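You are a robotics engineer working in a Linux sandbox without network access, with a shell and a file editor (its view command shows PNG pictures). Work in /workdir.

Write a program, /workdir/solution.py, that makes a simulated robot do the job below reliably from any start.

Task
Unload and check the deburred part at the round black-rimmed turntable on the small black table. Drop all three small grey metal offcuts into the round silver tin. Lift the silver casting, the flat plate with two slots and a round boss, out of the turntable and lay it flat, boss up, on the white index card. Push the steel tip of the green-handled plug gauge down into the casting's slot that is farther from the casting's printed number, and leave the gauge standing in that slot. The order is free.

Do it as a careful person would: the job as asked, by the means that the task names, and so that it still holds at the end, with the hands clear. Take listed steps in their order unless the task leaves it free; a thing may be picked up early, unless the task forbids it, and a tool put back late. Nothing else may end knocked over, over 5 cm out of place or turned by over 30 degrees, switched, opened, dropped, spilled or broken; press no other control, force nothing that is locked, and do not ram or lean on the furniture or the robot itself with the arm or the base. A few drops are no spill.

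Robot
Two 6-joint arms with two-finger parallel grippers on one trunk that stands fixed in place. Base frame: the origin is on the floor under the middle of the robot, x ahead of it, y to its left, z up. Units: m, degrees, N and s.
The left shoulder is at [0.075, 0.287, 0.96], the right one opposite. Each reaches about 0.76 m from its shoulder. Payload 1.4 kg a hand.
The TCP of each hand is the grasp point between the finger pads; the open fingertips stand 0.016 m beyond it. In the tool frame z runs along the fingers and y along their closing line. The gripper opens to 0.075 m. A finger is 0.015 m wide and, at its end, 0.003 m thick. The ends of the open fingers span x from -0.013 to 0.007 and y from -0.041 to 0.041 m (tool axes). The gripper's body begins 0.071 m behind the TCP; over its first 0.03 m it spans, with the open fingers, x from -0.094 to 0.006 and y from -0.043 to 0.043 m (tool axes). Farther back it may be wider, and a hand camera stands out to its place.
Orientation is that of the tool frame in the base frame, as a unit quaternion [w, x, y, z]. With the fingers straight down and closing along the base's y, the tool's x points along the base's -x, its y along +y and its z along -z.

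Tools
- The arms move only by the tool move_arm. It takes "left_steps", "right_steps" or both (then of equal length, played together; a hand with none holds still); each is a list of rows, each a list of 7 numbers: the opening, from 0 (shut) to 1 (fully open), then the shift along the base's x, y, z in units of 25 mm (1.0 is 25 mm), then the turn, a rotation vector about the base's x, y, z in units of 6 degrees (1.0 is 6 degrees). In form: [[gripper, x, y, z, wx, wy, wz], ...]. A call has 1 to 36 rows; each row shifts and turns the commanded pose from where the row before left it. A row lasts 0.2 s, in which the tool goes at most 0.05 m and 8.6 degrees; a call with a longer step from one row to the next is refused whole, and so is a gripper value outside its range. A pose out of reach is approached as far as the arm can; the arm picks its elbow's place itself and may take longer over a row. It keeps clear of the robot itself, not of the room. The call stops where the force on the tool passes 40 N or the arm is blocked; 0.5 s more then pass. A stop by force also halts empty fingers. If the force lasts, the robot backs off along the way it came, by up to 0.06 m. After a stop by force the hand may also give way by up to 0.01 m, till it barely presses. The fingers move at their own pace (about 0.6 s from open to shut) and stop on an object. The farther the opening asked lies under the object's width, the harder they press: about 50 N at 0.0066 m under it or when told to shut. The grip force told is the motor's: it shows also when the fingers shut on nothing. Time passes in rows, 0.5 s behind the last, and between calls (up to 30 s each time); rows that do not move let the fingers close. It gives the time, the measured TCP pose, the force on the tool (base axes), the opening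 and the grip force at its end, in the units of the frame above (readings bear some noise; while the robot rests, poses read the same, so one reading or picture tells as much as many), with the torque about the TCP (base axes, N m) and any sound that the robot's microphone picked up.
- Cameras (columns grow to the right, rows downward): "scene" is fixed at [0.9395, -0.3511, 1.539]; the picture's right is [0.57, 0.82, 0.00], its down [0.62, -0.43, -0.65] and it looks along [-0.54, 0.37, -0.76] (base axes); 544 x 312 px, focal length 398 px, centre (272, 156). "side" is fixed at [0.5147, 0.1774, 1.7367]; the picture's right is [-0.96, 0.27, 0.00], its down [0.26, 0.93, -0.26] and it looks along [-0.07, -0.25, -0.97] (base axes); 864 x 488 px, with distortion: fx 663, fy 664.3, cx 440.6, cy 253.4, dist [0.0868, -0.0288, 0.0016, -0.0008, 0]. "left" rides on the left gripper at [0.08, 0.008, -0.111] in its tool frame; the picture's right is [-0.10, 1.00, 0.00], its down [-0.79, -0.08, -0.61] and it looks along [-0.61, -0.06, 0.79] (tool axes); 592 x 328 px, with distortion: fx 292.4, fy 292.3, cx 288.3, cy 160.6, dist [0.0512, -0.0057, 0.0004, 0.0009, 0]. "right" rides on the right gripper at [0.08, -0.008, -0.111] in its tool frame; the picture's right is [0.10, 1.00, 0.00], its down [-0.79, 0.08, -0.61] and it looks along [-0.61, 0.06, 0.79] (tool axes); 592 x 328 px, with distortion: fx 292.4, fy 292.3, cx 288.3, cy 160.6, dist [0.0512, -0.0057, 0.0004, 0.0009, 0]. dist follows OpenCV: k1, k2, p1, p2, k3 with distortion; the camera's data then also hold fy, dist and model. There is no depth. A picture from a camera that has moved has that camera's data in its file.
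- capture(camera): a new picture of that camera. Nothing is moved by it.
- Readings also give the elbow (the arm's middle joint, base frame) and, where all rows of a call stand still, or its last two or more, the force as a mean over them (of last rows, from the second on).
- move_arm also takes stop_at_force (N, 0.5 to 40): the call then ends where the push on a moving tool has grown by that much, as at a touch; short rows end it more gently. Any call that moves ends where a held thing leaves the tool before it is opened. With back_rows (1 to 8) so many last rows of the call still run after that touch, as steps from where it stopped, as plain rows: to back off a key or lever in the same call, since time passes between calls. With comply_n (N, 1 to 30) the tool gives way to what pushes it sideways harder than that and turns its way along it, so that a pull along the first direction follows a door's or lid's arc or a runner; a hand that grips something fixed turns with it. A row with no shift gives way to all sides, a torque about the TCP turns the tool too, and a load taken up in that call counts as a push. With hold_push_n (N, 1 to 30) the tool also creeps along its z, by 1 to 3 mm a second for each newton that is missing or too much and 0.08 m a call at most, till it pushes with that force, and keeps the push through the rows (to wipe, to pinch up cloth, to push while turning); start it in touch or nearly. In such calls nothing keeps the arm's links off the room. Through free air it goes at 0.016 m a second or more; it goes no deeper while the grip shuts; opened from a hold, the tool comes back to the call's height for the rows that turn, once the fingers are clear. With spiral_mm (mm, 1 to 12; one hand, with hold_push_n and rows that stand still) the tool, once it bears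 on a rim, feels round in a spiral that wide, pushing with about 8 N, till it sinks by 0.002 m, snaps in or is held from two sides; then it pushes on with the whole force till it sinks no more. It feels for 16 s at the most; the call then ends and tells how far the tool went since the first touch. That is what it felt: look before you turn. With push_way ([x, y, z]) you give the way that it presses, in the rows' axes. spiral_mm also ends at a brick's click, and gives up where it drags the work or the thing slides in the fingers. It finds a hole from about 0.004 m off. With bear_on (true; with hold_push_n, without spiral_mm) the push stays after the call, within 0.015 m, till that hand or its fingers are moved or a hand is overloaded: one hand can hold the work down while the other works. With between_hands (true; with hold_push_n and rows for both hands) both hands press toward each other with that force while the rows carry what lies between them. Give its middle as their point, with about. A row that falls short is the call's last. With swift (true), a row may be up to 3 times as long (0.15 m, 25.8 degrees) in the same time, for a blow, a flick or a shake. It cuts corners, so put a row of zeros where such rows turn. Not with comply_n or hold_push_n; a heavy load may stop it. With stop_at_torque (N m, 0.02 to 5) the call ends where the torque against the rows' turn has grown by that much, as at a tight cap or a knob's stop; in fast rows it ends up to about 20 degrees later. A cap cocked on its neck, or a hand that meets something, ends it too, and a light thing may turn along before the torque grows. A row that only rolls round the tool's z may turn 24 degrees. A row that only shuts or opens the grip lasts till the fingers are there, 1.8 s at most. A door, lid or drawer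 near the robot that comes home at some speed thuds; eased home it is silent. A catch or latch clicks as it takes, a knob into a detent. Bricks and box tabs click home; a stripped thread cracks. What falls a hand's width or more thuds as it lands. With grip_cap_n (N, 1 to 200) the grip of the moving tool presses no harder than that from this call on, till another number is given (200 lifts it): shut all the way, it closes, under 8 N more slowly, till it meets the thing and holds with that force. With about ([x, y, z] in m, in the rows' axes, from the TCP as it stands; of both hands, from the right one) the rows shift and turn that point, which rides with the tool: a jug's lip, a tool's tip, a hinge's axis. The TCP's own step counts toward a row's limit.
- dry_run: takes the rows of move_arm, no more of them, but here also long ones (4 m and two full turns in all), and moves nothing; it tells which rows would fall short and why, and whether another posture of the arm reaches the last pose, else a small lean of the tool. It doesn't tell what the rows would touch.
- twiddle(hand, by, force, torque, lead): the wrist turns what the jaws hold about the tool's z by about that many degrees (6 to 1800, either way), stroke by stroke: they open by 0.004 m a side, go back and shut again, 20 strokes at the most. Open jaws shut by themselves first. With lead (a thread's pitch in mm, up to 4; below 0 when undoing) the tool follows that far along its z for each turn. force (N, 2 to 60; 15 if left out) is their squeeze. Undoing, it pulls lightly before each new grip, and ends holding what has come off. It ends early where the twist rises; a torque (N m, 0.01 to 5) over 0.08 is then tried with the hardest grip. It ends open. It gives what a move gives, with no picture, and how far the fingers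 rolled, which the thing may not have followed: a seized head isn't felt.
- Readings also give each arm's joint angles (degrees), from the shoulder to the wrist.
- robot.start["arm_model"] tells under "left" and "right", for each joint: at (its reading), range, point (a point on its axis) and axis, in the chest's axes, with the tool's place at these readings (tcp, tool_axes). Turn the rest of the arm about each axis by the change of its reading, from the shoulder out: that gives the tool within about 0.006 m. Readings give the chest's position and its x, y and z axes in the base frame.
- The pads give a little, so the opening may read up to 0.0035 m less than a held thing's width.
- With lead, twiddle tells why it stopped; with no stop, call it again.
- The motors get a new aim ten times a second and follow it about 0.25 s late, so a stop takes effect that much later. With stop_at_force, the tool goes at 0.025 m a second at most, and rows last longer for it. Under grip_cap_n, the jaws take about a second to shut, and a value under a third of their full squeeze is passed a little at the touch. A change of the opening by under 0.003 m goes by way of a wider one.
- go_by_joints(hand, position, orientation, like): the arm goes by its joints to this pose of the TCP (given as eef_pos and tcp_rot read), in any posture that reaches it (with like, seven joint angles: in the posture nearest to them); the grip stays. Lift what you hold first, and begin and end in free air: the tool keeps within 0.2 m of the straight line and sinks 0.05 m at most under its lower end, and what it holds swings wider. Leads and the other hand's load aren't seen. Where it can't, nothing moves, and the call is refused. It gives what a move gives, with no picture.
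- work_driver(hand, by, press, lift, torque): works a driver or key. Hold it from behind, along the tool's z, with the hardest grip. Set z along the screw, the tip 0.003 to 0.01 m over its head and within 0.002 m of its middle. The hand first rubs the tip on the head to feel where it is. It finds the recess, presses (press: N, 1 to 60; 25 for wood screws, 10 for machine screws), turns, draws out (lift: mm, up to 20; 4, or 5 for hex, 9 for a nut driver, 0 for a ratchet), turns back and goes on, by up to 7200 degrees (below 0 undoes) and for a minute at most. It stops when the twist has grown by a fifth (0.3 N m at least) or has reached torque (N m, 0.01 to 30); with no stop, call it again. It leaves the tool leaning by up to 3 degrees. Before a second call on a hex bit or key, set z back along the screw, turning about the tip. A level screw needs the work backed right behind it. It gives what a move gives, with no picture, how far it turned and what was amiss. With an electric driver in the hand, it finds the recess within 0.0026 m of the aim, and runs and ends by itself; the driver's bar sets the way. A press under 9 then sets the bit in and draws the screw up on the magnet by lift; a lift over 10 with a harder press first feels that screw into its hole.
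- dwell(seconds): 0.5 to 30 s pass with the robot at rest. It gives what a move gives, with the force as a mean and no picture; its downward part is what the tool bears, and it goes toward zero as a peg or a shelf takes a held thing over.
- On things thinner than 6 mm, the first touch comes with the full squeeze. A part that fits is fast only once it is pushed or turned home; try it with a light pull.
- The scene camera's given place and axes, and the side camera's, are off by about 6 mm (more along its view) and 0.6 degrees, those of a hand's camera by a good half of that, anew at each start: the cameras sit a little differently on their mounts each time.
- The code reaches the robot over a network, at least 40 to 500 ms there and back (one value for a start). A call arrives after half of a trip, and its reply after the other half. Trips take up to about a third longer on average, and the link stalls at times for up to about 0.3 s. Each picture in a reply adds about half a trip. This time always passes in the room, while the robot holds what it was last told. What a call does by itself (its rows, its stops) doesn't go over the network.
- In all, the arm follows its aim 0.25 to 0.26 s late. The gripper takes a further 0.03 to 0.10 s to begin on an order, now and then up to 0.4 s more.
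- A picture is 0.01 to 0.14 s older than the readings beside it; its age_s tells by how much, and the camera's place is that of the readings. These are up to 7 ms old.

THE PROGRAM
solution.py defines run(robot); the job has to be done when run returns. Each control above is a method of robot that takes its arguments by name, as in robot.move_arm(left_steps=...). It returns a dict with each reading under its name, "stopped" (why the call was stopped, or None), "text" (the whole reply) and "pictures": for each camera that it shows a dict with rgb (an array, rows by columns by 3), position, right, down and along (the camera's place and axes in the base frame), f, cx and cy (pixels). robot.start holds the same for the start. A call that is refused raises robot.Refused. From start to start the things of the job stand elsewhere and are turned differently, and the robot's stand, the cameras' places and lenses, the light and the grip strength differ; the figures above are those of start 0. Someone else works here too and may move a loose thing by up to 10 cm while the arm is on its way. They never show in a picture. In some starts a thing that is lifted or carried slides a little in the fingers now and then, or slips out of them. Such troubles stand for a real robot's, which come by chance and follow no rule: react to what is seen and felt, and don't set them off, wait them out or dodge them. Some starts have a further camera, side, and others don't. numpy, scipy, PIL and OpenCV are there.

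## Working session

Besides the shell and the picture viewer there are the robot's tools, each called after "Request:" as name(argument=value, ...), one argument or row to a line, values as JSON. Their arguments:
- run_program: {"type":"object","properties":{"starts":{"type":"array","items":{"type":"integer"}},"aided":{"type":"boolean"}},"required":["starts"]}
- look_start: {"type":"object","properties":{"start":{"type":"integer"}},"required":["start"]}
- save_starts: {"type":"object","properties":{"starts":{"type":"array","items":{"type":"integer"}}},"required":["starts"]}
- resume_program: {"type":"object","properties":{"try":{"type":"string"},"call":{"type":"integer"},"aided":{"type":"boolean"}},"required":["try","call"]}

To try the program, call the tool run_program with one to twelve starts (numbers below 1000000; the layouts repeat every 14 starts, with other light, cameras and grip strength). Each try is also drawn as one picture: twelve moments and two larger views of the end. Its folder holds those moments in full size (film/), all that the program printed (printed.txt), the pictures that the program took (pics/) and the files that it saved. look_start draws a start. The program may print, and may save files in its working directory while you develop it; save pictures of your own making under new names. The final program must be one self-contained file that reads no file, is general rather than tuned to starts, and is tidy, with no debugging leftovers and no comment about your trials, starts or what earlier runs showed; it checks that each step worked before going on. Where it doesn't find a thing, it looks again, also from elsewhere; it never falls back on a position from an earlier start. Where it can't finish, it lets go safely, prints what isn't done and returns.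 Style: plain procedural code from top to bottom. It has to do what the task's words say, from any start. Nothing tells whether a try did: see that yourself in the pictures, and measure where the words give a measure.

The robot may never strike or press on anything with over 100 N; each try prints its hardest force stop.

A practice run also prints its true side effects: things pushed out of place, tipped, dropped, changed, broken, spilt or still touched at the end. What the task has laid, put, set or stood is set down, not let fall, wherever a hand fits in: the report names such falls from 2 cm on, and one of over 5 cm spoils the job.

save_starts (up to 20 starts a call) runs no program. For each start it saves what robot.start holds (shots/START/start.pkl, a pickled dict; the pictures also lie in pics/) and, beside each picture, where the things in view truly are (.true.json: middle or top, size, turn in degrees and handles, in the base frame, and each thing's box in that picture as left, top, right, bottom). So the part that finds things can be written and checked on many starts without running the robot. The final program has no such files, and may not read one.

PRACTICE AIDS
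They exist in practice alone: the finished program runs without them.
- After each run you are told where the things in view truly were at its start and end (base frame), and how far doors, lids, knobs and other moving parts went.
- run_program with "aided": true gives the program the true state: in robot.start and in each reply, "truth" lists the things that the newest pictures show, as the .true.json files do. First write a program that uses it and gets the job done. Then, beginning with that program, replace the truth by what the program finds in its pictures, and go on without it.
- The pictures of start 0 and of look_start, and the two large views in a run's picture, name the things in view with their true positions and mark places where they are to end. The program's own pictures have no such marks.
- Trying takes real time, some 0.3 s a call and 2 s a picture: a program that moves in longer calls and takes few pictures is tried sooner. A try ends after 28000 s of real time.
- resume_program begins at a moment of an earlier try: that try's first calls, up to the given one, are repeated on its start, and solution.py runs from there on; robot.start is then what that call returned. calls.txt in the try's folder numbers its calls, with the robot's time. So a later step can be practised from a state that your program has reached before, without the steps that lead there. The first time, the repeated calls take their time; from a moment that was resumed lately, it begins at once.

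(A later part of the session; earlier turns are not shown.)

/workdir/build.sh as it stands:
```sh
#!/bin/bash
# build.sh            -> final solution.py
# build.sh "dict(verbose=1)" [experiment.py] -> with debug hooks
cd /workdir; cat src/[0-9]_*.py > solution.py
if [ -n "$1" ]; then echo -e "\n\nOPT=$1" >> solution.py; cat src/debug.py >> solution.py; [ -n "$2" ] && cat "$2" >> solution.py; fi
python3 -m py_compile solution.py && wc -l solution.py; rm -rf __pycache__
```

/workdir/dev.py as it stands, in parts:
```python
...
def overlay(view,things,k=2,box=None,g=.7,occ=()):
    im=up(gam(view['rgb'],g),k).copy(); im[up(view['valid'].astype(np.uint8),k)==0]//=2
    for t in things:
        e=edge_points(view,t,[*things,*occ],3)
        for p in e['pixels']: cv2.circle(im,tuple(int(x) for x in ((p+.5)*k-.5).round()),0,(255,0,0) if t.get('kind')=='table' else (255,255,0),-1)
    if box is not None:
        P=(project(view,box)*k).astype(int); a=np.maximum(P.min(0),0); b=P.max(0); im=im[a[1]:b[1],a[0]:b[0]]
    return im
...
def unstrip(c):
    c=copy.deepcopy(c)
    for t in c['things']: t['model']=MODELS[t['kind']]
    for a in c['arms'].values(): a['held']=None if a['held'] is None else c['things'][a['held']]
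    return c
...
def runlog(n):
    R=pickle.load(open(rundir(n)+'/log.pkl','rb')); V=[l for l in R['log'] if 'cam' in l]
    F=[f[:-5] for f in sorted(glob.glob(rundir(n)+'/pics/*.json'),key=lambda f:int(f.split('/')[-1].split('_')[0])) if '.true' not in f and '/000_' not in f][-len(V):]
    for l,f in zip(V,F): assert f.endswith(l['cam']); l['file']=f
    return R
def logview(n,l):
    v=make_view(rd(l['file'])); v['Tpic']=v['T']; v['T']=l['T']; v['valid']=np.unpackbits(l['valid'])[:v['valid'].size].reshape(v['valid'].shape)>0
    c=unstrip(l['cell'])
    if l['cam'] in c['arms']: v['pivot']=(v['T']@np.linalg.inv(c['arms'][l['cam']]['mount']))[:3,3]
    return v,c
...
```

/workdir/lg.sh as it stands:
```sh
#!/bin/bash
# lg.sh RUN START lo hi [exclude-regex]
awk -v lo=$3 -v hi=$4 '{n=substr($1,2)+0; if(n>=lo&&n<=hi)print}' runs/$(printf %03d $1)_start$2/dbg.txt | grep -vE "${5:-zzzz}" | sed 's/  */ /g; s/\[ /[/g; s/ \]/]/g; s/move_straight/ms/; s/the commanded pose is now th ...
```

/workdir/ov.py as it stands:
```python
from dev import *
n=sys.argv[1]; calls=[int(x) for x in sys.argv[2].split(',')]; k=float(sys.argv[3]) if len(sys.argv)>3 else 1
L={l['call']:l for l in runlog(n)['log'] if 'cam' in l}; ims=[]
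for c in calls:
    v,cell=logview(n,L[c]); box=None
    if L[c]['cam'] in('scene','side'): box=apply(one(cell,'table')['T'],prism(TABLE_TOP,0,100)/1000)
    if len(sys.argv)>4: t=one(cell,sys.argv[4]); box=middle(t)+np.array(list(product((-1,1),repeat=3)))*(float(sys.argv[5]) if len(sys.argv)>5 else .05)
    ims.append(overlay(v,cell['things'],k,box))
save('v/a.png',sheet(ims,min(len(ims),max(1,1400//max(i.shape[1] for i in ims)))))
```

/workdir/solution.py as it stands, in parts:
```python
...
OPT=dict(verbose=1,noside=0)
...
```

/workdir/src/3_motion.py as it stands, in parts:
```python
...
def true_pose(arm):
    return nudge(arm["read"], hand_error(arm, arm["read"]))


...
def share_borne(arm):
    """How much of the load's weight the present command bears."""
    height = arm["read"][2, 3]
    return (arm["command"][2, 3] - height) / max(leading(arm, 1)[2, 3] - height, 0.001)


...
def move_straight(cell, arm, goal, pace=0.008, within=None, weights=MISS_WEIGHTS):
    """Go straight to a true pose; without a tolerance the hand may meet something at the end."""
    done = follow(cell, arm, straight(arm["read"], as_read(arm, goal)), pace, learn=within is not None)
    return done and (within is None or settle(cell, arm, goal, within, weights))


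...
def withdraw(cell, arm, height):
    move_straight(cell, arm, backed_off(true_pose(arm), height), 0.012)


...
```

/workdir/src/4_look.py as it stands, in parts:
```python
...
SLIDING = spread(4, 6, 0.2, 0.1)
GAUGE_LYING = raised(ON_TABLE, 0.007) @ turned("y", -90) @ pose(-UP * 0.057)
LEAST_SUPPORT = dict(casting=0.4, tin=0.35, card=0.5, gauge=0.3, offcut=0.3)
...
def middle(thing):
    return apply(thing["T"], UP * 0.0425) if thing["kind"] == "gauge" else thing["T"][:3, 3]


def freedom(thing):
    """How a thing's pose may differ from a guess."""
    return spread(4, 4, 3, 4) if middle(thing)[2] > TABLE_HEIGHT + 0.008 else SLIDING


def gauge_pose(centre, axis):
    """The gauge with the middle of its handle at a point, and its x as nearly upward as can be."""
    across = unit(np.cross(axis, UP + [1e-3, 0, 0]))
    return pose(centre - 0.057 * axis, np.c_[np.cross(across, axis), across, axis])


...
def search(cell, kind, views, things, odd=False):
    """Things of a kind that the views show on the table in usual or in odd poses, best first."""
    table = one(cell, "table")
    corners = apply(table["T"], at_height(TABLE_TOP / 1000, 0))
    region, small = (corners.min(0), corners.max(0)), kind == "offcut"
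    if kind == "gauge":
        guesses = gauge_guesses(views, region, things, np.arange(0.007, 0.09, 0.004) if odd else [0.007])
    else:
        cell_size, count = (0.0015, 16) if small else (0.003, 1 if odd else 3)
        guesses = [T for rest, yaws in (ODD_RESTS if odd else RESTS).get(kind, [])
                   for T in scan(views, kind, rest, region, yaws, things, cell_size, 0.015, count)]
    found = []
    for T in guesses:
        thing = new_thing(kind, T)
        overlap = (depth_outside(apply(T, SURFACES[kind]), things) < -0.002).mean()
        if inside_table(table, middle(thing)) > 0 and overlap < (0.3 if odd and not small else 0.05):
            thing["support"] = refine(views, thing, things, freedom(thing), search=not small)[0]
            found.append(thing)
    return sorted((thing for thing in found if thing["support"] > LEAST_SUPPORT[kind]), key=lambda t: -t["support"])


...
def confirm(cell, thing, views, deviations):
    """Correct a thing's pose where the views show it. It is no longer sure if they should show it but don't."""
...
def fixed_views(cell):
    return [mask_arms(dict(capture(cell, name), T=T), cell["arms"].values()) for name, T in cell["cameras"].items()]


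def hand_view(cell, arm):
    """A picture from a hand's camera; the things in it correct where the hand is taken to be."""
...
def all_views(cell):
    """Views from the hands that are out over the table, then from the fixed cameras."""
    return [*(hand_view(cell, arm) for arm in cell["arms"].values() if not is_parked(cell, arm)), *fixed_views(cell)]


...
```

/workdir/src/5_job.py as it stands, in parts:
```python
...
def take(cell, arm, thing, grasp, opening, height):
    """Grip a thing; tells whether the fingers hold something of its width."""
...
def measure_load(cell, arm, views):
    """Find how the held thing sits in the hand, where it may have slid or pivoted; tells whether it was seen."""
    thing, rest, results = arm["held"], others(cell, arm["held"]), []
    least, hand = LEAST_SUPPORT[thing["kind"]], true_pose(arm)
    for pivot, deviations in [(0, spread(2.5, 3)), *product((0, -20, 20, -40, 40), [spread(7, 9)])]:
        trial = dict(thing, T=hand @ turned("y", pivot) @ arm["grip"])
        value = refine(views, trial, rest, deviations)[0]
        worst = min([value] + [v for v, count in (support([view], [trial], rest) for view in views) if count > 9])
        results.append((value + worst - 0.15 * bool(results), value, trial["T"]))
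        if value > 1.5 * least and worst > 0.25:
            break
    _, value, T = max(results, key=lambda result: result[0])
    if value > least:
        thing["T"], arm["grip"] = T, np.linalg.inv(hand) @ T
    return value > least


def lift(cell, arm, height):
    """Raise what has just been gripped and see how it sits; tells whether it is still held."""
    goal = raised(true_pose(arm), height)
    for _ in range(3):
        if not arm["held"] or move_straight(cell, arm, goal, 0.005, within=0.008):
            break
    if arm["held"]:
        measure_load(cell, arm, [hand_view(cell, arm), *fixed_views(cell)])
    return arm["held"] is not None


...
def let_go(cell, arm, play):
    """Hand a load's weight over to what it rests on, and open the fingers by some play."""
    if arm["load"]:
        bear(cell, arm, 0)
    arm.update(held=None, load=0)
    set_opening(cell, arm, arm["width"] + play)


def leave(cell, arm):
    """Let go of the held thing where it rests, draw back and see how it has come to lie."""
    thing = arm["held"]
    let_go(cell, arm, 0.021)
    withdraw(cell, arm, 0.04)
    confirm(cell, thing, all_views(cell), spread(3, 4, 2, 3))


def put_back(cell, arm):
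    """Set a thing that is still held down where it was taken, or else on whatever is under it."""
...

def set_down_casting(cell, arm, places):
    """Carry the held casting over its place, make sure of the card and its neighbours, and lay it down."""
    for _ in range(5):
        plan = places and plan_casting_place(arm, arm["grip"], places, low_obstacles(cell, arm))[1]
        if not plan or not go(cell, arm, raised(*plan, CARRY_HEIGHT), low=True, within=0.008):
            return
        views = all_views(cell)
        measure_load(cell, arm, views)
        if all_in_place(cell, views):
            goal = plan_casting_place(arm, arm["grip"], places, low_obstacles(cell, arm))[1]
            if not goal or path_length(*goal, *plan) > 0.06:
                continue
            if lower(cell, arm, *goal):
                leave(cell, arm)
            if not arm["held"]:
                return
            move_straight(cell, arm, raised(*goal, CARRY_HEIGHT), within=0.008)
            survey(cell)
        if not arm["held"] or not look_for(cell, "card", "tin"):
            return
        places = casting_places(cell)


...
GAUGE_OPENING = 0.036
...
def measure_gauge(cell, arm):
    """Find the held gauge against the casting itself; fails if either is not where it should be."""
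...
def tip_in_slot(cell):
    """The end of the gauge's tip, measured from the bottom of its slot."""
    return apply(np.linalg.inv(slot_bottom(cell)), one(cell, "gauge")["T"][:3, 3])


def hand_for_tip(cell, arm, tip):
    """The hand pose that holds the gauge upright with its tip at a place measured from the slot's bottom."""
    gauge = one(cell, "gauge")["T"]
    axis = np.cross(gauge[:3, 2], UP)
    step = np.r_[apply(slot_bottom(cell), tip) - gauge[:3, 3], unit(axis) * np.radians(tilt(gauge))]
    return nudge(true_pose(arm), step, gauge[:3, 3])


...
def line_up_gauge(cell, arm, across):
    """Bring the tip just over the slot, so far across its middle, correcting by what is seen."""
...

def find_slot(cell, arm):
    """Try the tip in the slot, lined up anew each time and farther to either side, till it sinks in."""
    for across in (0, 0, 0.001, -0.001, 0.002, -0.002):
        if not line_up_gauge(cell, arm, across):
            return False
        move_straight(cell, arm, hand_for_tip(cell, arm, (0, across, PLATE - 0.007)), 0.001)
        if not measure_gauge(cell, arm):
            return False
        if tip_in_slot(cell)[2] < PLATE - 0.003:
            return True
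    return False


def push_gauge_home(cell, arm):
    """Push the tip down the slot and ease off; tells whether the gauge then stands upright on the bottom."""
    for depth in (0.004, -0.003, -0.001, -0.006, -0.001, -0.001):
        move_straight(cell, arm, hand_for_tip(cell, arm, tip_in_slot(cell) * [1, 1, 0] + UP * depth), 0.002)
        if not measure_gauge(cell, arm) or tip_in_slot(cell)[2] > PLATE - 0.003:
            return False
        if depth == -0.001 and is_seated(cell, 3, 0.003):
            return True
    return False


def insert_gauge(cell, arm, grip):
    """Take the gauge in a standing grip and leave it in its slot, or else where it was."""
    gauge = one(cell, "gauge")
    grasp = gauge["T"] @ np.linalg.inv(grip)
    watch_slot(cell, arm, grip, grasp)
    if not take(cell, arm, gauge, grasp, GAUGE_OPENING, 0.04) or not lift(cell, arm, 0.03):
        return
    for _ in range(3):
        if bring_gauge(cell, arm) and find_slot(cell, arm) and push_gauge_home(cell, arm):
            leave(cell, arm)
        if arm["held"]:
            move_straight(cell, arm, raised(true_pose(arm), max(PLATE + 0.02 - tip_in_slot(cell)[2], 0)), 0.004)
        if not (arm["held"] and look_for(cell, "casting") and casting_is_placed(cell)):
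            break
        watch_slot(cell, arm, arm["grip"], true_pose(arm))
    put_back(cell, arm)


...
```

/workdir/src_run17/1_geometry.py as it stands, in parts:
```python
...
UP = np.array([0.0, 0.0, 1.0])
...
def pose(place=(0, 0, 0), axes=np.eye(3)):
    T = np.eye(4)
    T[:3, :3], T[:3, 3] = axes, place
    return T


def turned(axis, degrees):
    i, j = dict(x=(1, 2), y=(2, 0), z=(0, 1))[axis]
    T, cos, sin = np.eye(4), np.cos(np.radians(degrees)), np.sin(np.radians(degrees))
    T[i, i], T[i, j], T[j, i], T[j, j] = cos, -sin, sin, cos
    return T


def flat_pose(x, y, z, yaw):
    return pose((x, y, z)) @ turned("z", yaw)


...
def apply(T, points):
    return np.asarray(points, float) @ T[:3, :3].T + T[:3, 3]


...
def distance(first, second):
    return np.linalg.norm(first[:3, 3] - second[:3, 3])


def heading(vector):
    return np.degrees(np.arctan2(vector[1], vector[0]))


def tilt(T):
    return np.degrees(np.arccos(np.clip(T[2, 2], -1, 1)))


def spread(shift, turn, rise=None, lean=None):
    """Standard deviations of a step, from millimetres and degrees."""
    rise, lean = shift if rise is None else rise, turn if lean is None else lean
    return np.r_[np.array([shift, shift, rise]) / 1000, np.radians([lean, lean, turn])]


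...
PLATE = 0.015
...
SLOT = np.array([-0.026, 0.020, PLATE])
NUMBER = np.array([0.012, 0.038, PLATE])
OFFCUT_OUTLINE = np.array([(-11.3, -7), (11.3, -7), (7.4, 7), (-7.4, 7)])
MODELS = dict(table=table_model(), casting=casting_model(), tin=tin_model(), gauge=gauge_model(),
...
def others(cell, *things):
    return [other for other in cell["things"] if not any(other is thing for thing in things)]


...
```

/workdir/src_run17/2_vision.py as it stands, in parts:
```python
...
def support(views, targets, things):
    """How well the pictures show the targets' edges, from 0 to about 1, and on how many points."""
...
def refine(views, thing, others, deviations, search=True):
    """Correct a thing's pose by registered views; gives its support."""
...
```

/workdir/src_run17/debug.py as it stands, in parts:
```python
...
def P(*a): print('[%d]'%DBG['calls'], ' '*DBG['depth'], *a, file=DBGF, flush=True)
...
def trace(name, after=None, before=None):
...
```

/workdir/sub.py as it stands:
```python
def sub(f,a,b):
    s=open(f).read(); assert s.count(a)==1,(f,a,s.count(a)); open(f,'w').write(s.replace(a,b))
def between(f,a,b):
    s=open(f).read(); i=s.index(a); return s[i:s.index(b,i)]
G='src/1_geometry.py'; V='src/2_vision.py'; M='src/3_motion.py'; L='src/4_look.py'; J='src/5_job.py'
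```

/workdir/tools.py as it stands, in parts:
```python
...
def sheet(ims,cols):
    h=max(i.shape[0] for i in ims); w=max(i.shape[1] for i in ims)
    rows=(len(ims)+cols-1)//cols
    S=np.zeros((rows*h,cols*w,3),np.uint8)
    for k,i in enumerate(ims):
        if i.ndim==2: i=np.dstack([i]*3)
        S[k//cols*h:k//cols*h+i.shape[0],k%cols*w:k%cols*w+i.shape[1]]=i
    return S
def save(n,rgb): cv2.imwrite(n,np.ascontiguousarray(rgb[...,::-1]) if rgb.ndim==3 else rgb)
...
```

```bash
cd /workdir && ./lg.sh 17 6 138 150 "  \. (table|tin|card)" | cut -c1-190; python3 ov.py 17:6 145,151,158 2.2 gauge 0.045
```

```text
[139] confirm gauge 0.68/92 err[-0.9 1. -0.2] yaw -162/-85.0 tilt 90.0/90
[140] ms right True n 1 to [553. -257. 778.] miss [-1. -1. -0.4] [-0.5 0.5 0.2] F [-3.4 0.3 1.8] w 35.9
[141] view right e [1.3 -6.1 3.] [1.8 -1.9 -1.9] d [0.1 0.5 0.3] [-0.1 0. 0.1] tab 0.77/383 cas 0.81/261 car 0.59/9 gau 0.63/95
[141] confirm gauge 0.67/95 err[-0.6 0.6 -0.2] yaw -161/-85.0 tilt 90.0/90
[143] ms right True n 2 to [557. -257. 758.] miss [-0.1 1. 0.8] [0.2 -0.2 0.2] F [2.5 0.3 1.6] w 35.9
[143] approach -> True
[144] take gauge True w 14.7 err[-0.6 -0.4 -0.2] yaw -161/-84.0 tilt 90.0/90 F [-2. -0.9 2.2]
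[145] ms right True n 1 to [556. -257. 778.] miss [-3.4 -1.9 -2.3] [-0.3 0.4 0.] F [-3. -0.1 -2.8] w 14.7
[146] view right e [1.1 -5.5 2.7] [1.8 -1.9 -1.8] d [-0.3 0.6 -0.3] [-0. 0.1 0.1] tab 0.62/376 cas 0.71/296 car 0.53/17 gau 0.56/71
[148] measure_load True sup ['0.59/74', '0.26/10', '0.35/9'] err[1.5 1. -1.3] yaw -92/-84.0 tilt 90.0/89 grip [-1.4 1.1 1.7] [-0.7 -0.5 -0.4] w 14.7
[149] travel right True n 1 to [594. -265. 779.] miss [-1.5 0.8 -3.] [0.1 1. -0.2] F [-8.9 -0.1 0.3] w 14.7
[150] ms right True n 1 to [594. -265. 774.] miss [0.8 -1. -0.5] [0. 0.1 -0.1] F [5.7 -0.2 -1.1] w 14.7Traceback (most recent call last):
  File "/workdir/ov.py", line 5, in <module>
    v,cell=logview(n,L[c]); box=None
                     ~^^^
KeyError: 145
```

View /workdir/v/a.png

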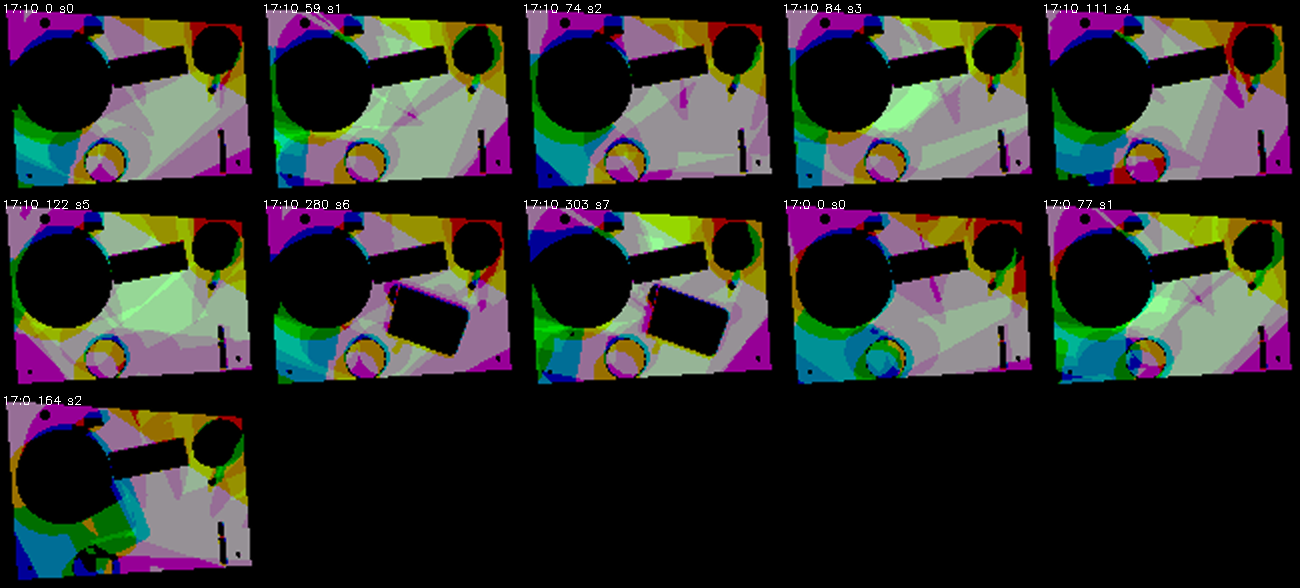

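```bash
cd /workdir && cat > t29.py <<'EOF'
from dev import *
n='17:6'; L={l['call']:l for l in runlog(n)['log'] if 'cam' in l}
views=[logview(n,L[c])[0] for c in (151,152,153)]; cell=unstrip(L[153]['cell']); arm=cell['arms']['right']; thing=arm['held']; rest=others(cell,thing); hand=true_pose(arm)
ims=[overlay(v,[thing],k,middle(thing)+np.array(list(product((-1,1),repeat=3)))*.04) for v,k in zip(views,(2.5,6))]
for pivot, deviations in [(0, spread(2.5, 3)), *product((0, -20, 20, -40, 40), [spread(7, 9)])]:
    trial = dict(thing, T=hand @ turned("y", pivot) @ arm["grip"])
    value = refine(views, trial, rest, deviations)[0]
    print(pivot,'%.2f'%value,['%.2f/%d'%support([v],[trial],rest) for v in views],'tilt %.0f'%tilt(trial['T']))
save('v/a.png',sheet(ims,2))
EOF
python3 t29.py
```

```text
0 0.54 ['0.61/76', '0.17/14', '-0.03/1'] tilt 91
0 0.56 ['0.63/76', '0.17/14', '-0.05/1'] tilt 91
-20 0.47 ['0.52/69', '-0.01/8', '0.00/0'] tilt 108
20 0.32 ['0.34/69', '0.12/12', '0.00/0'] tilt 84
-40 0.42 ['0.43/73', '0.01/2', '0.00/0'] tilt 125
40 0.17 ['0.19/81', '0.07/10', '0.11/23'] tilt 50
```

View /workdir/v/a.png

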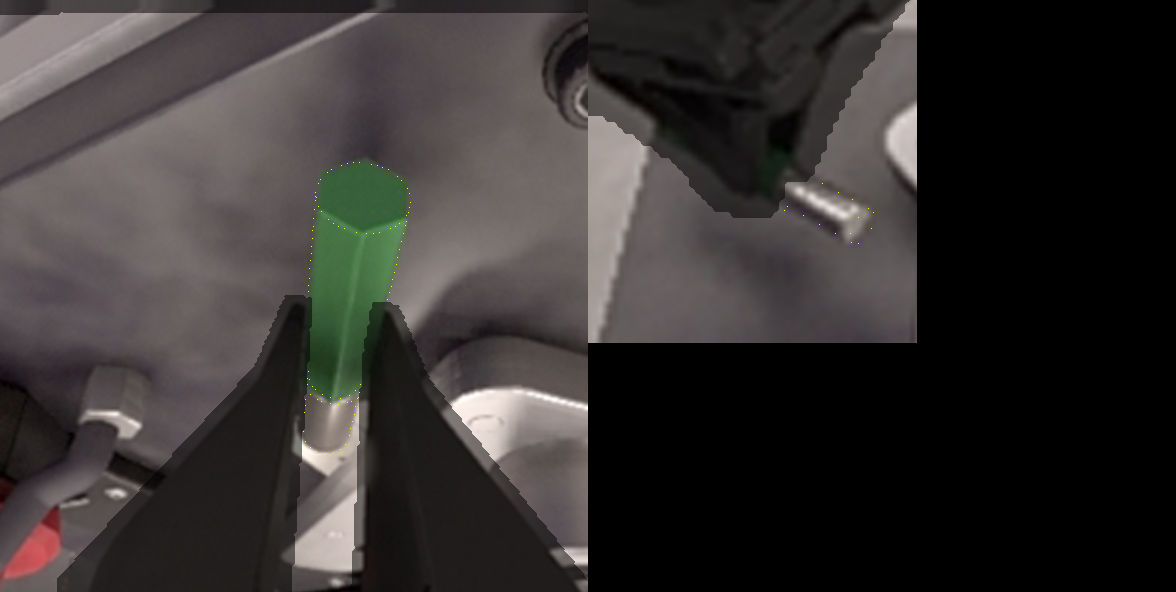

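```bash
cd /workdir && ./lg.sh 17 6 176 206 "  \. |view|plan_" | cut -c1-170; echo; ./lg.sh 17 11 196 214 "  \. |view|plan_" | cut -c1-170
```

```text
[182] ms right True n 7 to [591. -268. 755.] miss [0.8 -1. 2.] [-0.6 0.5 -0.2] F [-7.6 -2. 7.6] w 35.4
[182] approach -> True
[183] take gauge True w 14.4 err[-8.8 -1. -2.3] yaw -114/-31.0 tilt 103.8/90 F [-3.6 -1.8 6.2]
[185] ms right True n 2 to [597. -265. 776.] miss [-0.2 0.1 2.] [-0.3 -0.4 0.1] F [6.1 -0.6 -1.9] w 14.4
[188] measure_load True sup ['0.49/58', '0.14/9', '0.29/9'] err[-0.4 0.4 5.1] yaw -108/-31.0 tilt 97.4/90 grip [-7.2 -3. 3.1] [-0.9 6.3 -0.8] w 14.4
[190] travel right True n 2 to [599. -269. 773.] miss [-0. -0.9 -2.8] [-0.3 0.7 0.2] F [-0.1 0. 0.7] w 14.4
[192] ms right True n 2 to [599. -269. 768.] miss [-0.5 -0.1 -0.1] [0. -0. -0.5] F [-0.3 -0.1 -1.7] w 14.4
[195] measure_load True sup ['0.56/59', '0.34/10', '0.00/0'] err[1.1 2.4 4.4] yaw -139/-31.0 tilt 91.5/83 grip [-1.5 -2.8 0.2] [1.3 -1.4 1.4] w 14.4
[202] ms right True n 7 to [597. -270. 759.] miss [3.3 1.3 3.5] [-0.5 0. 0.6] F [-0.9 -0.9 5.7] w 14.4
[203] ms right True n 1 to [597. -270. 752.] miss [4.4 -0.8 10.7] [0.2 -1. -0.1] F [6.1 -0.6 2.] w 14.4
[203] lower -> False
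[203] PUT BACK
[205] travel right True n 2 to [597. -265. 786.] miss [-1.8 -1.2 -1.8] [0.2 0.4 -0.1] F [-2.1 0.2 -2.3] w 14.4

[197] measure_load True sup ['0.56/71', '0.32/11', '0.00/0'] err[1.5 1.9 0.4] yaw -179/-85.0 tilt 92.2/92 grip [-7.2 0.8 1.1] [-0.1 -0.6 -0.4] w 14.9
[198] travel right True n 1 to [490. -249. 777.] miss [-1.2 0.6 -3.] [-0.4 -0.2 -0.3] F [0.5 -1. 2.1] w 14.9
[199] ms right True n 1 to [490. -249. 772.] miss [-1.2 -0.5 -1.8] [-0.2 0.2 -0.1] F [-4.7 0.1 1.2] w 14.9
[202] measure_load True sup ['0.68/73', '0.36/14', '0.00/0'] err[-1.1 4.4 -3.4] yaw -53/-1.0 tilt 91.2/90 grip [-3. 0.6 3.] [-0.7 -1.9 -0.2] w 14.9
[203] ms right True n 1 to [490. -252. 766.] miss [-0.3 -1.4 0.3] [-0.1 0.2 -0.3] F [3.3 0.4 0.5] w 14.9
[204] ms right True n 1 to [490. -252. 759.] miss [0.1 1. 0.7] [0.1 -0.4 0.4] F [-0.6 -0.2 1.4] w 14.9
[204] lower -> True
[206] ms right True n 1 to [489. -255. 800.] miss [0.1 0.4 1.3] [0.2 -0.4 0.3] F [-2.8 0.1 -1.7] w 35.6
[209] confirm gauge 0.68/103 err[-0.1 3. -4.3] yaw -106/0.0 tilt 92.9/90
[209] leave -> None
[209] >> turn_gauge
[210] travel right True n 1 to [489. -230. 794.] miss [2.1 0.1 2.1] [-0.1 0.8 0.3] F [-0.6 -0.1 1.1] w 35.6
[214] confirm gauge 0.57/102 err[1.7 -7. -4.3] yaw -107/0.0 tilt 93.0/90
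[214] MOVED
[214] approach -> False
[214] take gauge False w 35.6 err[1.7 -7. -4.3] yaw -107/0.0 tilt 93.0/90 F [0.1 -0.3 1.9]
[214] >> turn_gauge
```

```bash
cd /workdir && for s in 0 2 4 6 7 10 11 12; do echo "== $s"; grep -E "tip |line_up_gauge|find_slot|push_gauge" runs/017_start$s/dbg.txt | sed -E 's/  */ /g; s/casting err.*//; s/^\[[0-9]+\] //; s/tip True //; s/line_up_gauge -> True/L/; s/find_slot -> /F /; s/push_gauge_home -> /H /; s/\[ /[/; s/ \]/]/; s/tilt /t/' | tr '\n' ' '; echo; done
```

```text
== 0
[2.9 -1.2 39.6] t2.0  [-1.1 0.6 22.2] t0.8  [0.6 0.7 17.6] t0.5  L [0.8 -0.2 7.7] t2.2  F True [-2.2 0.3 4.] t0.9  [-4.2 0.3 -0.3] t1.3  [-5.2 0.2 -0.4] t1.5  H True 
== 2
[2.7 -1.2 36.7] t0.9  [-2.4 0.5 24.2] t2.1  [-3. -0.6 17.5] t1.4  L [2.3 0.7 8.2] t1.4  F True [0.9 0.8 6.2] t0.3  [-1. 0.9 1.6] t1.1  [-0.7 0.2 1.3] t0.8  H True 
== 4
[1.4 -3.5 32.5] t1.8  [-0.2 -0.3 23.4] t1.0  [-2.2 -0.1 17.6] t1.9  L [1. 1.5 8.1] t1.1  F True [2.4 0.8 4.] t1.5  [2.3 0.9 -0.3] t0.8  [2.1 0.3 -0.2] t0.7  H True 
== 6
[0. -1. 34.3] t2.4  [1.1 -5.5 15.9] t1.9  [-0. -0.2 18.7] t0.2  L [-0.5 0.9 7.8] t0.4  F True [2.3 0.9 1.] t0.8  [0.8 1.1 0.2] t0.4  [0.8 1. 0.1] t0.1  H True 
== 7
[0.5 -2.2 35.] t1.3  [1. 0.9 24.1] t1.2  [-2. -1.2 19.4] t1.4  [1.1 1.6 18.] t1.2  [1.3 -1.7 18.8] t0.3  L [3.6 0.8 6.6] t2.2  F True [4.1 0.9 5.2] t0.6  [2.5 1.5 3.3] t1.0  [2.9 0.7 3.7] t0.3  [0.8 1.4 0.1] t1.3  [0.6 1.5 -0.5] t0.4  H True 
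== 10
[5. -2.9 31.6] t3.0  [0.2 1.7 23.9] t3.5  [1.6 0.5 17.8] t1.3  L [1.9 -0.3 3.9] t0.2  F True [3.4 -0. 0.8] t0.4  [1.8 0. 0.4] t0.7  [0.9 -0.2 0.6] t0.3  H True 
== 11
[1. 0.7 37.5] t1.8  [-2. 1.1 23.5] t0.8  [0.4 0.6 17.2] t0.2  L [-1.5 5. 15.1] t1.4  [0.7 -1.1 22.] t0.8  [1.6 0.3 18.2] t0.8  L [-0.7 6.6 15.5] t2.0  [0.2 0.9 23.8] t0.8  [0. 1. 17.7] t0.2  L [0.3 7.6 15.6] t2.0  [-0.9 -1.1 23.1] t0.5  [-0.9 -1.3 17.7] t0.0  L [-1. 0.2 9.1] t0.4  F True [-0.4 0.6 6.1] t1.1  [0.1 0.4 -0.2] t0.9  [0.5 0.7 -0.3] t0.5  H True 
== 12
[3.2 -3.8 34.2] t3.2  [-0.5 0.1 21.2] t1.4  [0.6 -1. 16.6] t1.9  [-1.9 -1. 17.] t1.5  L [-1.8 -1.1 9.9] t0.8  F True [-1.7 -1.2 7.8] t1.0  [-2.9 -1.1 4.8] t0.4  [-3.2 -1.5 4.2] t0.6  [-5.7 -0.6 2.1] t1.9  [-6.7 -0.6 0.6] t1.4  H True 
```

```bash
cd /workdir && cat > /tmp/p3.py <<'EOF'
from sub import *
sub(J,'''        worst = min([value] + [v for v, count in (support([view], [trial], rest) for view in views) if count > 9])
''','''        worst = min((v * count + 5) / (count + 12) for v, count in (support([view], [trial], rest) for view in views))
''')
sub(J,'''    """Raise what has just been gripped and see how it sits; tells whether it is still held."""''',
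 '''    """Raise what has just been gripped and see how it sits; tells whether it is up and still held."""''')
sub(J,'''        measure_load(cell, arm, [hand_view(cell, arm), *fixed_views(cell)])
    return arm["held"] is not None
''','''        measure_load(cell, arm, [hand_view(cell, arm), *fixed_views(cell)])
    return arm["held"] is not None and true_pose(arm)[2, 3] > goal[2, 3] - 0.013
''')
sub(J,'''    thing = arm["held"]
    let_go(cell, arm, 0.021)
    withdraw(cell, arm, 0.04)
    confirm(cell, thing, all_views(cell), spread(3, 4, 2, 3))
''','''    thing, deviations = arm["held"], spread(3, 4, 2, 3)
    let_go(cell, arm, 0.021)
    withdraw(cell, arm, 0.04)
    if thing["kind"] == "gauge" and tilt(thing["T"]) > 45:
        x, y, _ = apply(thing["T"], UP * HANDLE_MIDDLE)
        thing["T"], deviations = flat_pose(x, y, 0, heading(-thing["T"][:3, 2])) @ GAUGE_LYING, SLIDING
    confirm(cell, thing, all_views(cell), deviations)
''')
sub(G,'''NUMBER = np.array([0.012, 0.038, PLATE])
''','''HANDLE_MIDDLE = 0.057
''')
sub(L,"pose(-UP * 0.057)","pose(-UP * HANDLE_MIDDLE)")
sub(L,"pose(centre - 0.057 * axis,","pose(centre - HANDLE_MIDDLE * axis,")
sub(L,'''freedom(thing), search=not small)[0]''','''freedom(thing), search=not small)[0] - 0.05 * odd''')
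sub(J,'''                set_down_casting(cell, arm, places)
                put_back(cell, arm)
''','''                set_down_casting(cell, arm, places)
            put_back(cell, arm)
''')
sub(J,'''            leave(cell, arm)
            return True
        put_back(cell, arm)
    return False
''','''            leave(cell, arm)
            return True
    put_back(cell, arm)
    return False
''')
sub(J,between(J,'''    if not take(cell, arm, gauge, grasp, GAUGE_OPENING, 0.04) or not lift''','''        if bring_gauge'''),
'''    lifted = take(cell, arm, gauge, grasp, GAUGE_OPENING, 0.04) and lift(cell, arm, 0.03)
    for _ in range(3 if lifted else 0):
''')
sub(J,between(J,'def find_slot','def push_gauge_home'),'''def find_slot(cell, arm):
    """Try the tip in the slot till it sinks in, lined up anew each time and mostly against the way it slid off."""
    across = 0
    for next_offset in (-0.001, 0, -0.002, 0.001, 0.002, 0):
        if not line_up_gauge(cell, arm, across):
            return False
        move_straight(cell, arm, hand_for_tip(cell, arm, (0, across, PLATE - 0.007)), 0.001)
        if not measure_gauge(cell, arm):
            return False
        if tip_in_slot(cell)[2] < PLATE - 0.003:
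            return True
        across = next_offset * np.sign(tip_in_slot(cell)[1])
    return False


''')
EOF
python3 /tmp/p3.py; grep -n "NUMBER" src/*.py; cat >> src/debug.py <<'EOF'
if OPT.get('verbose'): trace('bear',lambda r,cell,arm,s:P('bear',s,r,'share %.2f'%share_borne(arm),'lag %.0f'%(distance(arm['read'],arm['command'])*1e3),'z %.0f'%(true_pose(arm)[2,3]*1e3)))
EOF
cat > ex/long.py <<'EOF'
_pog=plan_offcut_grasp; _product=product
def plan_offcut_grasp(cell,offcut):
    global product
    if cell['offcuts left']==2 and not len(cell['failed grasps']):
        product=lambda *a: _product(*a[:4],a[4][3:]) if len(a)==5 else _product(*a)
        r=_pog(cell,offcut); product=_product
        if r: P('FORCED LONG'); return r
    return _pog(cell,offcut)
EOF
./build.sh "dict(verbose=1,noside=0)" ex/long.py; awk 'length>120' src/[0-9]*.py | head
```

```text
2084 solution.py
```

Request:
run_program(
  starts=[24,14,20,25,21,17,23,27],
  aided=true,
)

```text
start 24: the program ran to its end; ended at 643 s after 233 calls; force stops 0; side effects: job card on the floor; job card was pushed out of place; picture: runs/019_start24/film.png
truly, at the start (base frame, m): sprue offcut middle [0.491, -0.082, 0.744], turned 38.0 degrees; offcut tin middle [0.498, 0.088, 0.765], turned -135.0 degrees; sprue offcut middle [0.519, -0.011, 0.744], turned 43.0 degrees; sprue offcut middle [0.465, 0.224, 0.744], turned 157.0 degrees; finished casting middle [0.654, 0.171, 0.819], turned -135.0 degrees; index card middle [0.575, -0.027, 0.741], turned -85.0 degrees; plug gauge middle [0.523, -0.145, 0.747], turned -85.0 degrees; deburred slot top [0.659, 0.204, 0.797], turned -135.0 degrees; black turntable middle [0.656, 0.172, 0.763], turned to -0.0 degrees (shut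 0.0, open 360.0)
truly, at the end (base frame, m): sprue offcut middle [0.51, 0.102, 0.748], turned 26.0 degrees; offcut tin middle [0.498, 0.088, 0.765], turned -135.0 degrees; sprue offcut middle [0.481, 0.072, 0.748], turned -142.0 degrees; sprue offcut middle [0.51, 0.078, 0.751], turned -117.0 degrees; finished casting middle [0.654, 0.171, 0.819], turned -135.0 degrees; index card middle [1.037, -0.076, 0.001], turned -180.0 degrees; plug gauge middle [0.523, -0.145, 0.747], turned -85.0 degrees; deburred slot top [0.659, 0.204, 0.797], turned -135.0 degrees
truly, parts that move: black turntable turns from 0 (shut) to 360 (open) degrees: -0 at the start, -0 to -0 on the way, -0 at the end
Not done: the casting does not lie flat on the card; the gauge does not stand in the slot farther from the number.

start 14: the program ran to its end; ended at 1943 s after 963 calls; force stops 0; side effects: casting done tipped; casting done doesn't lie flat; picture: runs/019_start14/film.png
truly, at the start (base frame, m): sprue offcut middle [0.509, -0.227, 0.744], turned -135.0 degrees; offcut tin middle [0.499, -0.053, 0.765], turned -135.0 degrees; sprue offcut middle [0.512, -0.181, 0.744], turned -115.0 degrees; sprue offcut middle [0.507, 0.11, 0.744], turned 6.0 degrees; finished casting middle [0.654, 0.029, 0.819], turned -135.0 degrees; index card middle [0.575, -0.169, 0.741], turned -85.0 degrees; plug gauge middle [0.523, -0.287, 0.747], turned -85.0 degrees; deburred slot top [0.659, 0.062, 0.797], turned -135.0 degrees
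truly, at the end (base frame, m): sprue offcut middle [0.512, -0.04, 0.748], turned -165.0 degrees; offcut tin middle [0.487, -0.046, 0.765], turned -135.0 degrees; sprue offcut middle [0.482, -0.048, 0.756], turned -90.0 degrees; sprue offcut middle [0.491, -0.046, 0.748], turned -2.0 degrees; finished casting middle [0.542, 0.081, 0.796], turned -125.0 degrees; index card middle [0.577, -0.17, 0.741], turned -85.0 degrees; plug gauge middle [0.523, -0.287, 0.747], turned -85.0 degrees; deburred slot top [0.558, 0.102, 0.767], turned -125.0 degrees
truly, parts that move: black turntable turns from 0 (shut) to 360 (open) degrees: -0 at the start, -0 to -0 on the way, 0 at the end
Not done: the casting does not lie flat on the card; the gauge does not stand in the slot farther from the number.

start 20: the program ran to its end; ended at 1475 s after 894 calls; force stops 0; side effects: none; picture: runs/019_start20/film.png
truly, at the start (base frame, m): sprue offcut middle [0.544, -0.191, 0.744], turned -135.0 degrees; offcut tin middle [0.534, -0.018, 0.765], turned -135.0 degrees; sprue offcut middle [0.541, -0.147, 0.744], turned 29.0 degrees; sprue offcut middle [0.542, 0.105, 0.744], turned 92.0 degrees; finished casting middle [0.69, 0.065, 0.819], turned -135.0 degrees; index card middle [0.61, -0.134, 0.741], turned -85.0 degrees; plug gauge middle [0.559, -0.251, 0.747], turned -85.0 degrees; deburred slot top [0.694, 0.098, 0.797], turned -135.0 degrees
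truly, at the end (base frame, m): sprue offcut middle [0.557, -0.012, 0.748], turned 170.0 degrees; offcut tin middle [0.534, -0.018, 0.765], turned -135.0 degrees; sprue offcut middle [0.532, -0.014, 0.748], turned 76.0 degrees; sprue offcut middle [0.535, -0.041, 0.748], turned -90.0 degrees; finished casting middle [0.597, -0.135, 0.765], turned -135.0 degrees; index card middle [0.61, -0.133, 0.741], turned -85.0 degrees; plug gauge middle [0.597, -0.107, 0.785], turned -126.0 degrees; deburred slot top [0.6, -0.103, 0.742], turned -135.0 degrees
truly, parts that move: black turntable turns from 0 (shut) to 360 (open) degrees: -0 at the start, -0 to -0 on the way, 0 at the end; console emergency stop button slides from 0 (shut) to 6 (open) mm: 0 at the start, 0 to 0 on the way, 0 at the end
Done: the offcuts are in the tin, the casting is on the card, the gauge stands in its slot.

start 25: the program ran to its end; ended at 556 s after 274 calls; force stops 0; side effects: none; picture: runs/019_start25/film.png
truly, at the start (base frame, m): sprue offcut middle [0.509, -0.227, 0.744], turned -135.0 degrees; offcut tin middle [0.499, -0.053, 0.765], turned -135.0 degrees; sprue offcut middle [0.637, -0.214, 0.744], turned -41.0 degrees; sprue offcut middle [0.523, 0.051, 0.744], turned 134.0 degrees; finished casting middle [0.654, 0.03, 0.819], turned -135.0 degrees; index card middle [0.59, -0.16, 0.741], turned -126.0 degrees; plug gauge middle [0.523, -0.286, 0.747], turned -85.0 degrees; deburred slot top [0.659, 0.062, 0.797], turned -135.0 degrees; console emergency stop button middle [0.389, 0.46, 1.13], slid to 0.0 (shut 0.0, open 0.006)
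truly, at the end (base frame, m): sprue offcut middle [0.489, -0.053, 0.756], turned -156.0 degrees; offcut tin middle [0.499, -0.053, 0.765], turned -135.0 degrees; sprue offcut middle [0.497, -0.05, 0.748], turned 32.0 degrees; sprue offcut middle [0.515, -0.07, 0.748], turned 156.0 degrees; finished casting middle [0.591, -0.158, 0.765], turned -80.0 degrees; index card middle [0.589, -0.159, 0.741], turned -126.0 degrees; plug gauge middle [0.567, -0.136, 0.785], turned 109.0 degrees; deburred slot top [0.567, -0.137, 0.742], turned -80.0 degrees; console emergency stop button middle [0.389, 0.46, 1.13], slid to 0.0 (shut 0.0, open 0.006)
truly, parts that move: console emergency stop button slides from 0 (shut) to 6 (open) mm: 0 at the start, 0 to 0 on the way, 0 at the end; black turntable turns from 0 (shut) to 360 (open) degrees: -0 at the start, -0 to -0 on the way, 0 at the end
Done: the offcuts are in the tin, the casting is on the card, the gauge stands in its slot.

start 21: the program ran to its end; ended at 751 s after 300 calls; force stops 0; side effects: none; picture: runs/019_start21/film.png
truly, at the start (base frame, m): sprue offcut middle [0.53, -0.113, 0.744], turned 150.0 degrees; offcut tin middle [0.534, 0.053, 0.765], turned -135.0 degrees; sprue offcut middle [0.544, -0.054, 0.744], turned -15.0 degrees; sprue offcut middle [0.589, 0.2, 0.744], turned -77.0 degrees; finished casting middle [0.69, 0.136, 0.819], turned -135.0 degrees; index card middle [0.61, -0.063, 0.741], turned -85.0 degrees; plug gauge middle [0.559, -0.18, 0.747], turned -85.0 degrees; deburred slot top [0.694, 0.168, 0.797], turned -135.0 degrees
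truly, at the end (base frame, m): sprue offcut middle [0.531, 0.08, 0.748], turned -148.0 degrees; offcut tin middle [0.534, 0.053, 0.765], turned -135.0 degrees; sprue offcut middle [0.559, 0.062, 0.751], turned -3.0 degrees; sprue offcut middle [0.534, 0.05, 0.748], turned 155.0 degrees; finished casting middle [0.61, -0.06, 0.765], turned -108.0 degrees; index card middle [0.608, -0.062, 0.741], turned -88.0 degrees; plug gauge middle [0.599, -0.03, 0.785], turned 117.0 degrees; deburred slot top [0.599, -0.03, 0.742], turned -108.0 degrees
truly, parts that move: black turntable turns from 0 (shut) to 360 (open) degrees: -0 at the start, -0 to -0 on the way, -0 at the end
Done: the offcuts are in the tin, the casting is on the card, the gauge stands in its slot.

start 17: the program ran to its end; ended at 1464 s after 452 calls; force stops 0; side effects: none; picture: runs/019_start17/film.png
truly, at the start (base frame, m): sprue offcut middle [0.465, -0.104, 0.744], turned 121.0 degrees; offcut tin middle [0.463, 0.053, 0.765], turned -135.0 degrees; sprue offcut middle [0.522, 0.011, 0.744], turned 132.0 degrees; sprue offcut middle [0.532, 0.206, 0.744], turned 116.0 degrees; finished casting middle [0.619, 0.136, 0.819], turned -135.0 degrees; index card middle [0.54, -0.063, 0.741], turned -85.0 degrees; plug gauge middle [0.488, -0.18, 0.747], turned -85.0 degrees; deburred slot top [0.623, 0.168, 0.797], turned -135.0 degrees; black turntable middle [0.62, 0.136, 0.763], turned to -0.0 degrees (shut 0.0, open 360.0)
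truly, at the end (base frame, m): sprue offcut middle [0.48, 0.071, 0.748], turned -154.0 degrees; offcut tin middle [0.463, 0.053, 0.765], turned -135.0 degrees; sprue offcut middle [0.532, 0.081, 0.744], turned 122.0 degrees; sprue offcut middle [0.462, 0.053, 0.748], turned 129.0 degrees; finished casting middle [0.543, -0.07, 0.765], turned -111.0 degrees; index card middle [0.541, -0.069, 0.741], turned -87.0 degrees; plug gauge middle [0.533, -0.041, 0.785], turned 121.0 degrees; deburred slot top [0.533, -0.04, 0.742], turned -111.0 degrees; black turntable middle [0.62, 0.136, 0.763], turned to -0.0 degrees (shut 0.0, open 360.0)
truly, parts that move: black turntable turns from 0 (shut) to 360 (open) degrees: -0 at the start, -0 to -0 on the way, -0 at the end
Not done: not all three offcuts are in the tin.

start 23: the program ran to its end; ended at 481 s after 247 calls; force stops 0; side effects: none; picture: runs/019_start23/film.png
truly, at the start (base frame, m): sprue offcut middle [0.468, -0.102, 0.744], turned 135.0 degrees; offcut tin middle [0.428, 0.018, 0.765], turned -135.0 degrees; sprue offcut middle [0.521, -0.154, 0.744], turned 71.0 degrees; sprue offcut middle [0.413, 0.126, 0.744], turned 2.0 degrees; finished casting middle [0.584, 0.1, 0.819], turned -135.0 degrees; index card middle [0.531, -0.064, 0.741], turned -61.0 degrees; plug gauge middle [0.453, -0.216, 0.747], turned -85.0 degrees; deburred slot top [0.588, 0.133, 0.797], turned -135.0 degrees; black turntable middle [0.585, 0.101, 0.763], turned to -0.0 degrees (shut 0.0, open 360.0); console emergency stop button middle [0.318, 0.53, 1.13], slid to 0.0 (shut 0.0, open 0.006)
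truly, at the end (base frame, m): sprue offcut middle [0.444, 0.031, 0.748], turned -143.0 degrees; offcut tin middle [0.428, 0.018, 0.765], turned -135.0 degrees; sprue offcut middle [0.416, 0.006, 0.754], turned 33.0 degrees; sprue offcut middle [0.431, 0.015, 0.748], turned -39.0 degrees; finished casting middle [0.525, -0.083, 0.765], turned -90.0 degrees; index card middle [0.531, -0.065, 0.741], turned -61.0 degrees; plug gauge middle [0.505, -0.054, 0.785], turned 120.0 degrees; deburred slot top [0.504, -0.058, 0.742], turned -90.0 degrees; console emergency stop button middle [0.318, 0.53, 1.13], slid to 0.0 (shut 0.0, open 0.006); black turntable middle [0.585, 0.101, 0.763], turned to 0.0 degrees (shut 0.0, open 360.0)
truly, parts that move: black turntable turns from 0 (shut) to 360 (open) degrees: -0 at the start, -0 to -0 on the way, 0 at the end; console emergency stop button slides from 0 (shut) to 6 (open) mm: 0 at the start, 0 to 0 on the way, 0 at the end
Done: the offcuts are in the tin, the casting is on the card, the gauge stands in its slot.

start 27: the program ran to its end; ended at 622 s after 286 calls; force stops 0; side effects: none; picture: runs/019_start27/film.png
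truly, at the start (base frame, m): sprue offcut middle [0.544, -0.191, 0.744], turned -135.0 degrees; offcut tin middle [0.534, -0.018, 0.765], turned -135.0 degrees; sprue offcut middle [0.531, -0.147, 0.744], turned -103.0 degrees; sprue offcut middle [0.584, 0.128, 0.744], turned 129.0 degrees; finished casting middle [0.69, 0.065, 0.819], turned -135.0 degrees; index card middle [0.636, -0.117, 0.741], turned 115.0 degrees; plug gauge middle [0.559, -0.251, 0.747], turned -85.0 degrees; deburred slot top [0.694, 0.098, 0.797], turned -135.0 degrees
truly, at the end (base frame, m): sprue offcut middle [0.516, -0.035, 0.748], turned -163.0 degrees; offcut tin middle [0.534, -0.018, 0.765], turned -135.0 degrees; sprue offcut middle [0.56, -0.013, 0.748], turned -81.0 degrees; sprue offcut middle [0.533, -0.017, 0.748], turned 123.0 degrees; finished casting middle [0.635, -0.122, 0.765], turned -75.0 degrees; index card middle [0.636, -0.117, 0.741], turned 115.0 degrees; plug gauge middle [0.608, -0.101, 0.785], turned 109.0 degrees; deburred slot top [0.609, -0.103, 0.742], turned -75.0 degrees
truly, parts that move: black turntable turns from 0 (shut) to 360 (open) degrees: -0 at the start, -0 to -0 on the way, 0 at the end
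Done: the offcuts are in the tin, the casting is on the card, the gauge stands in its slot.
```

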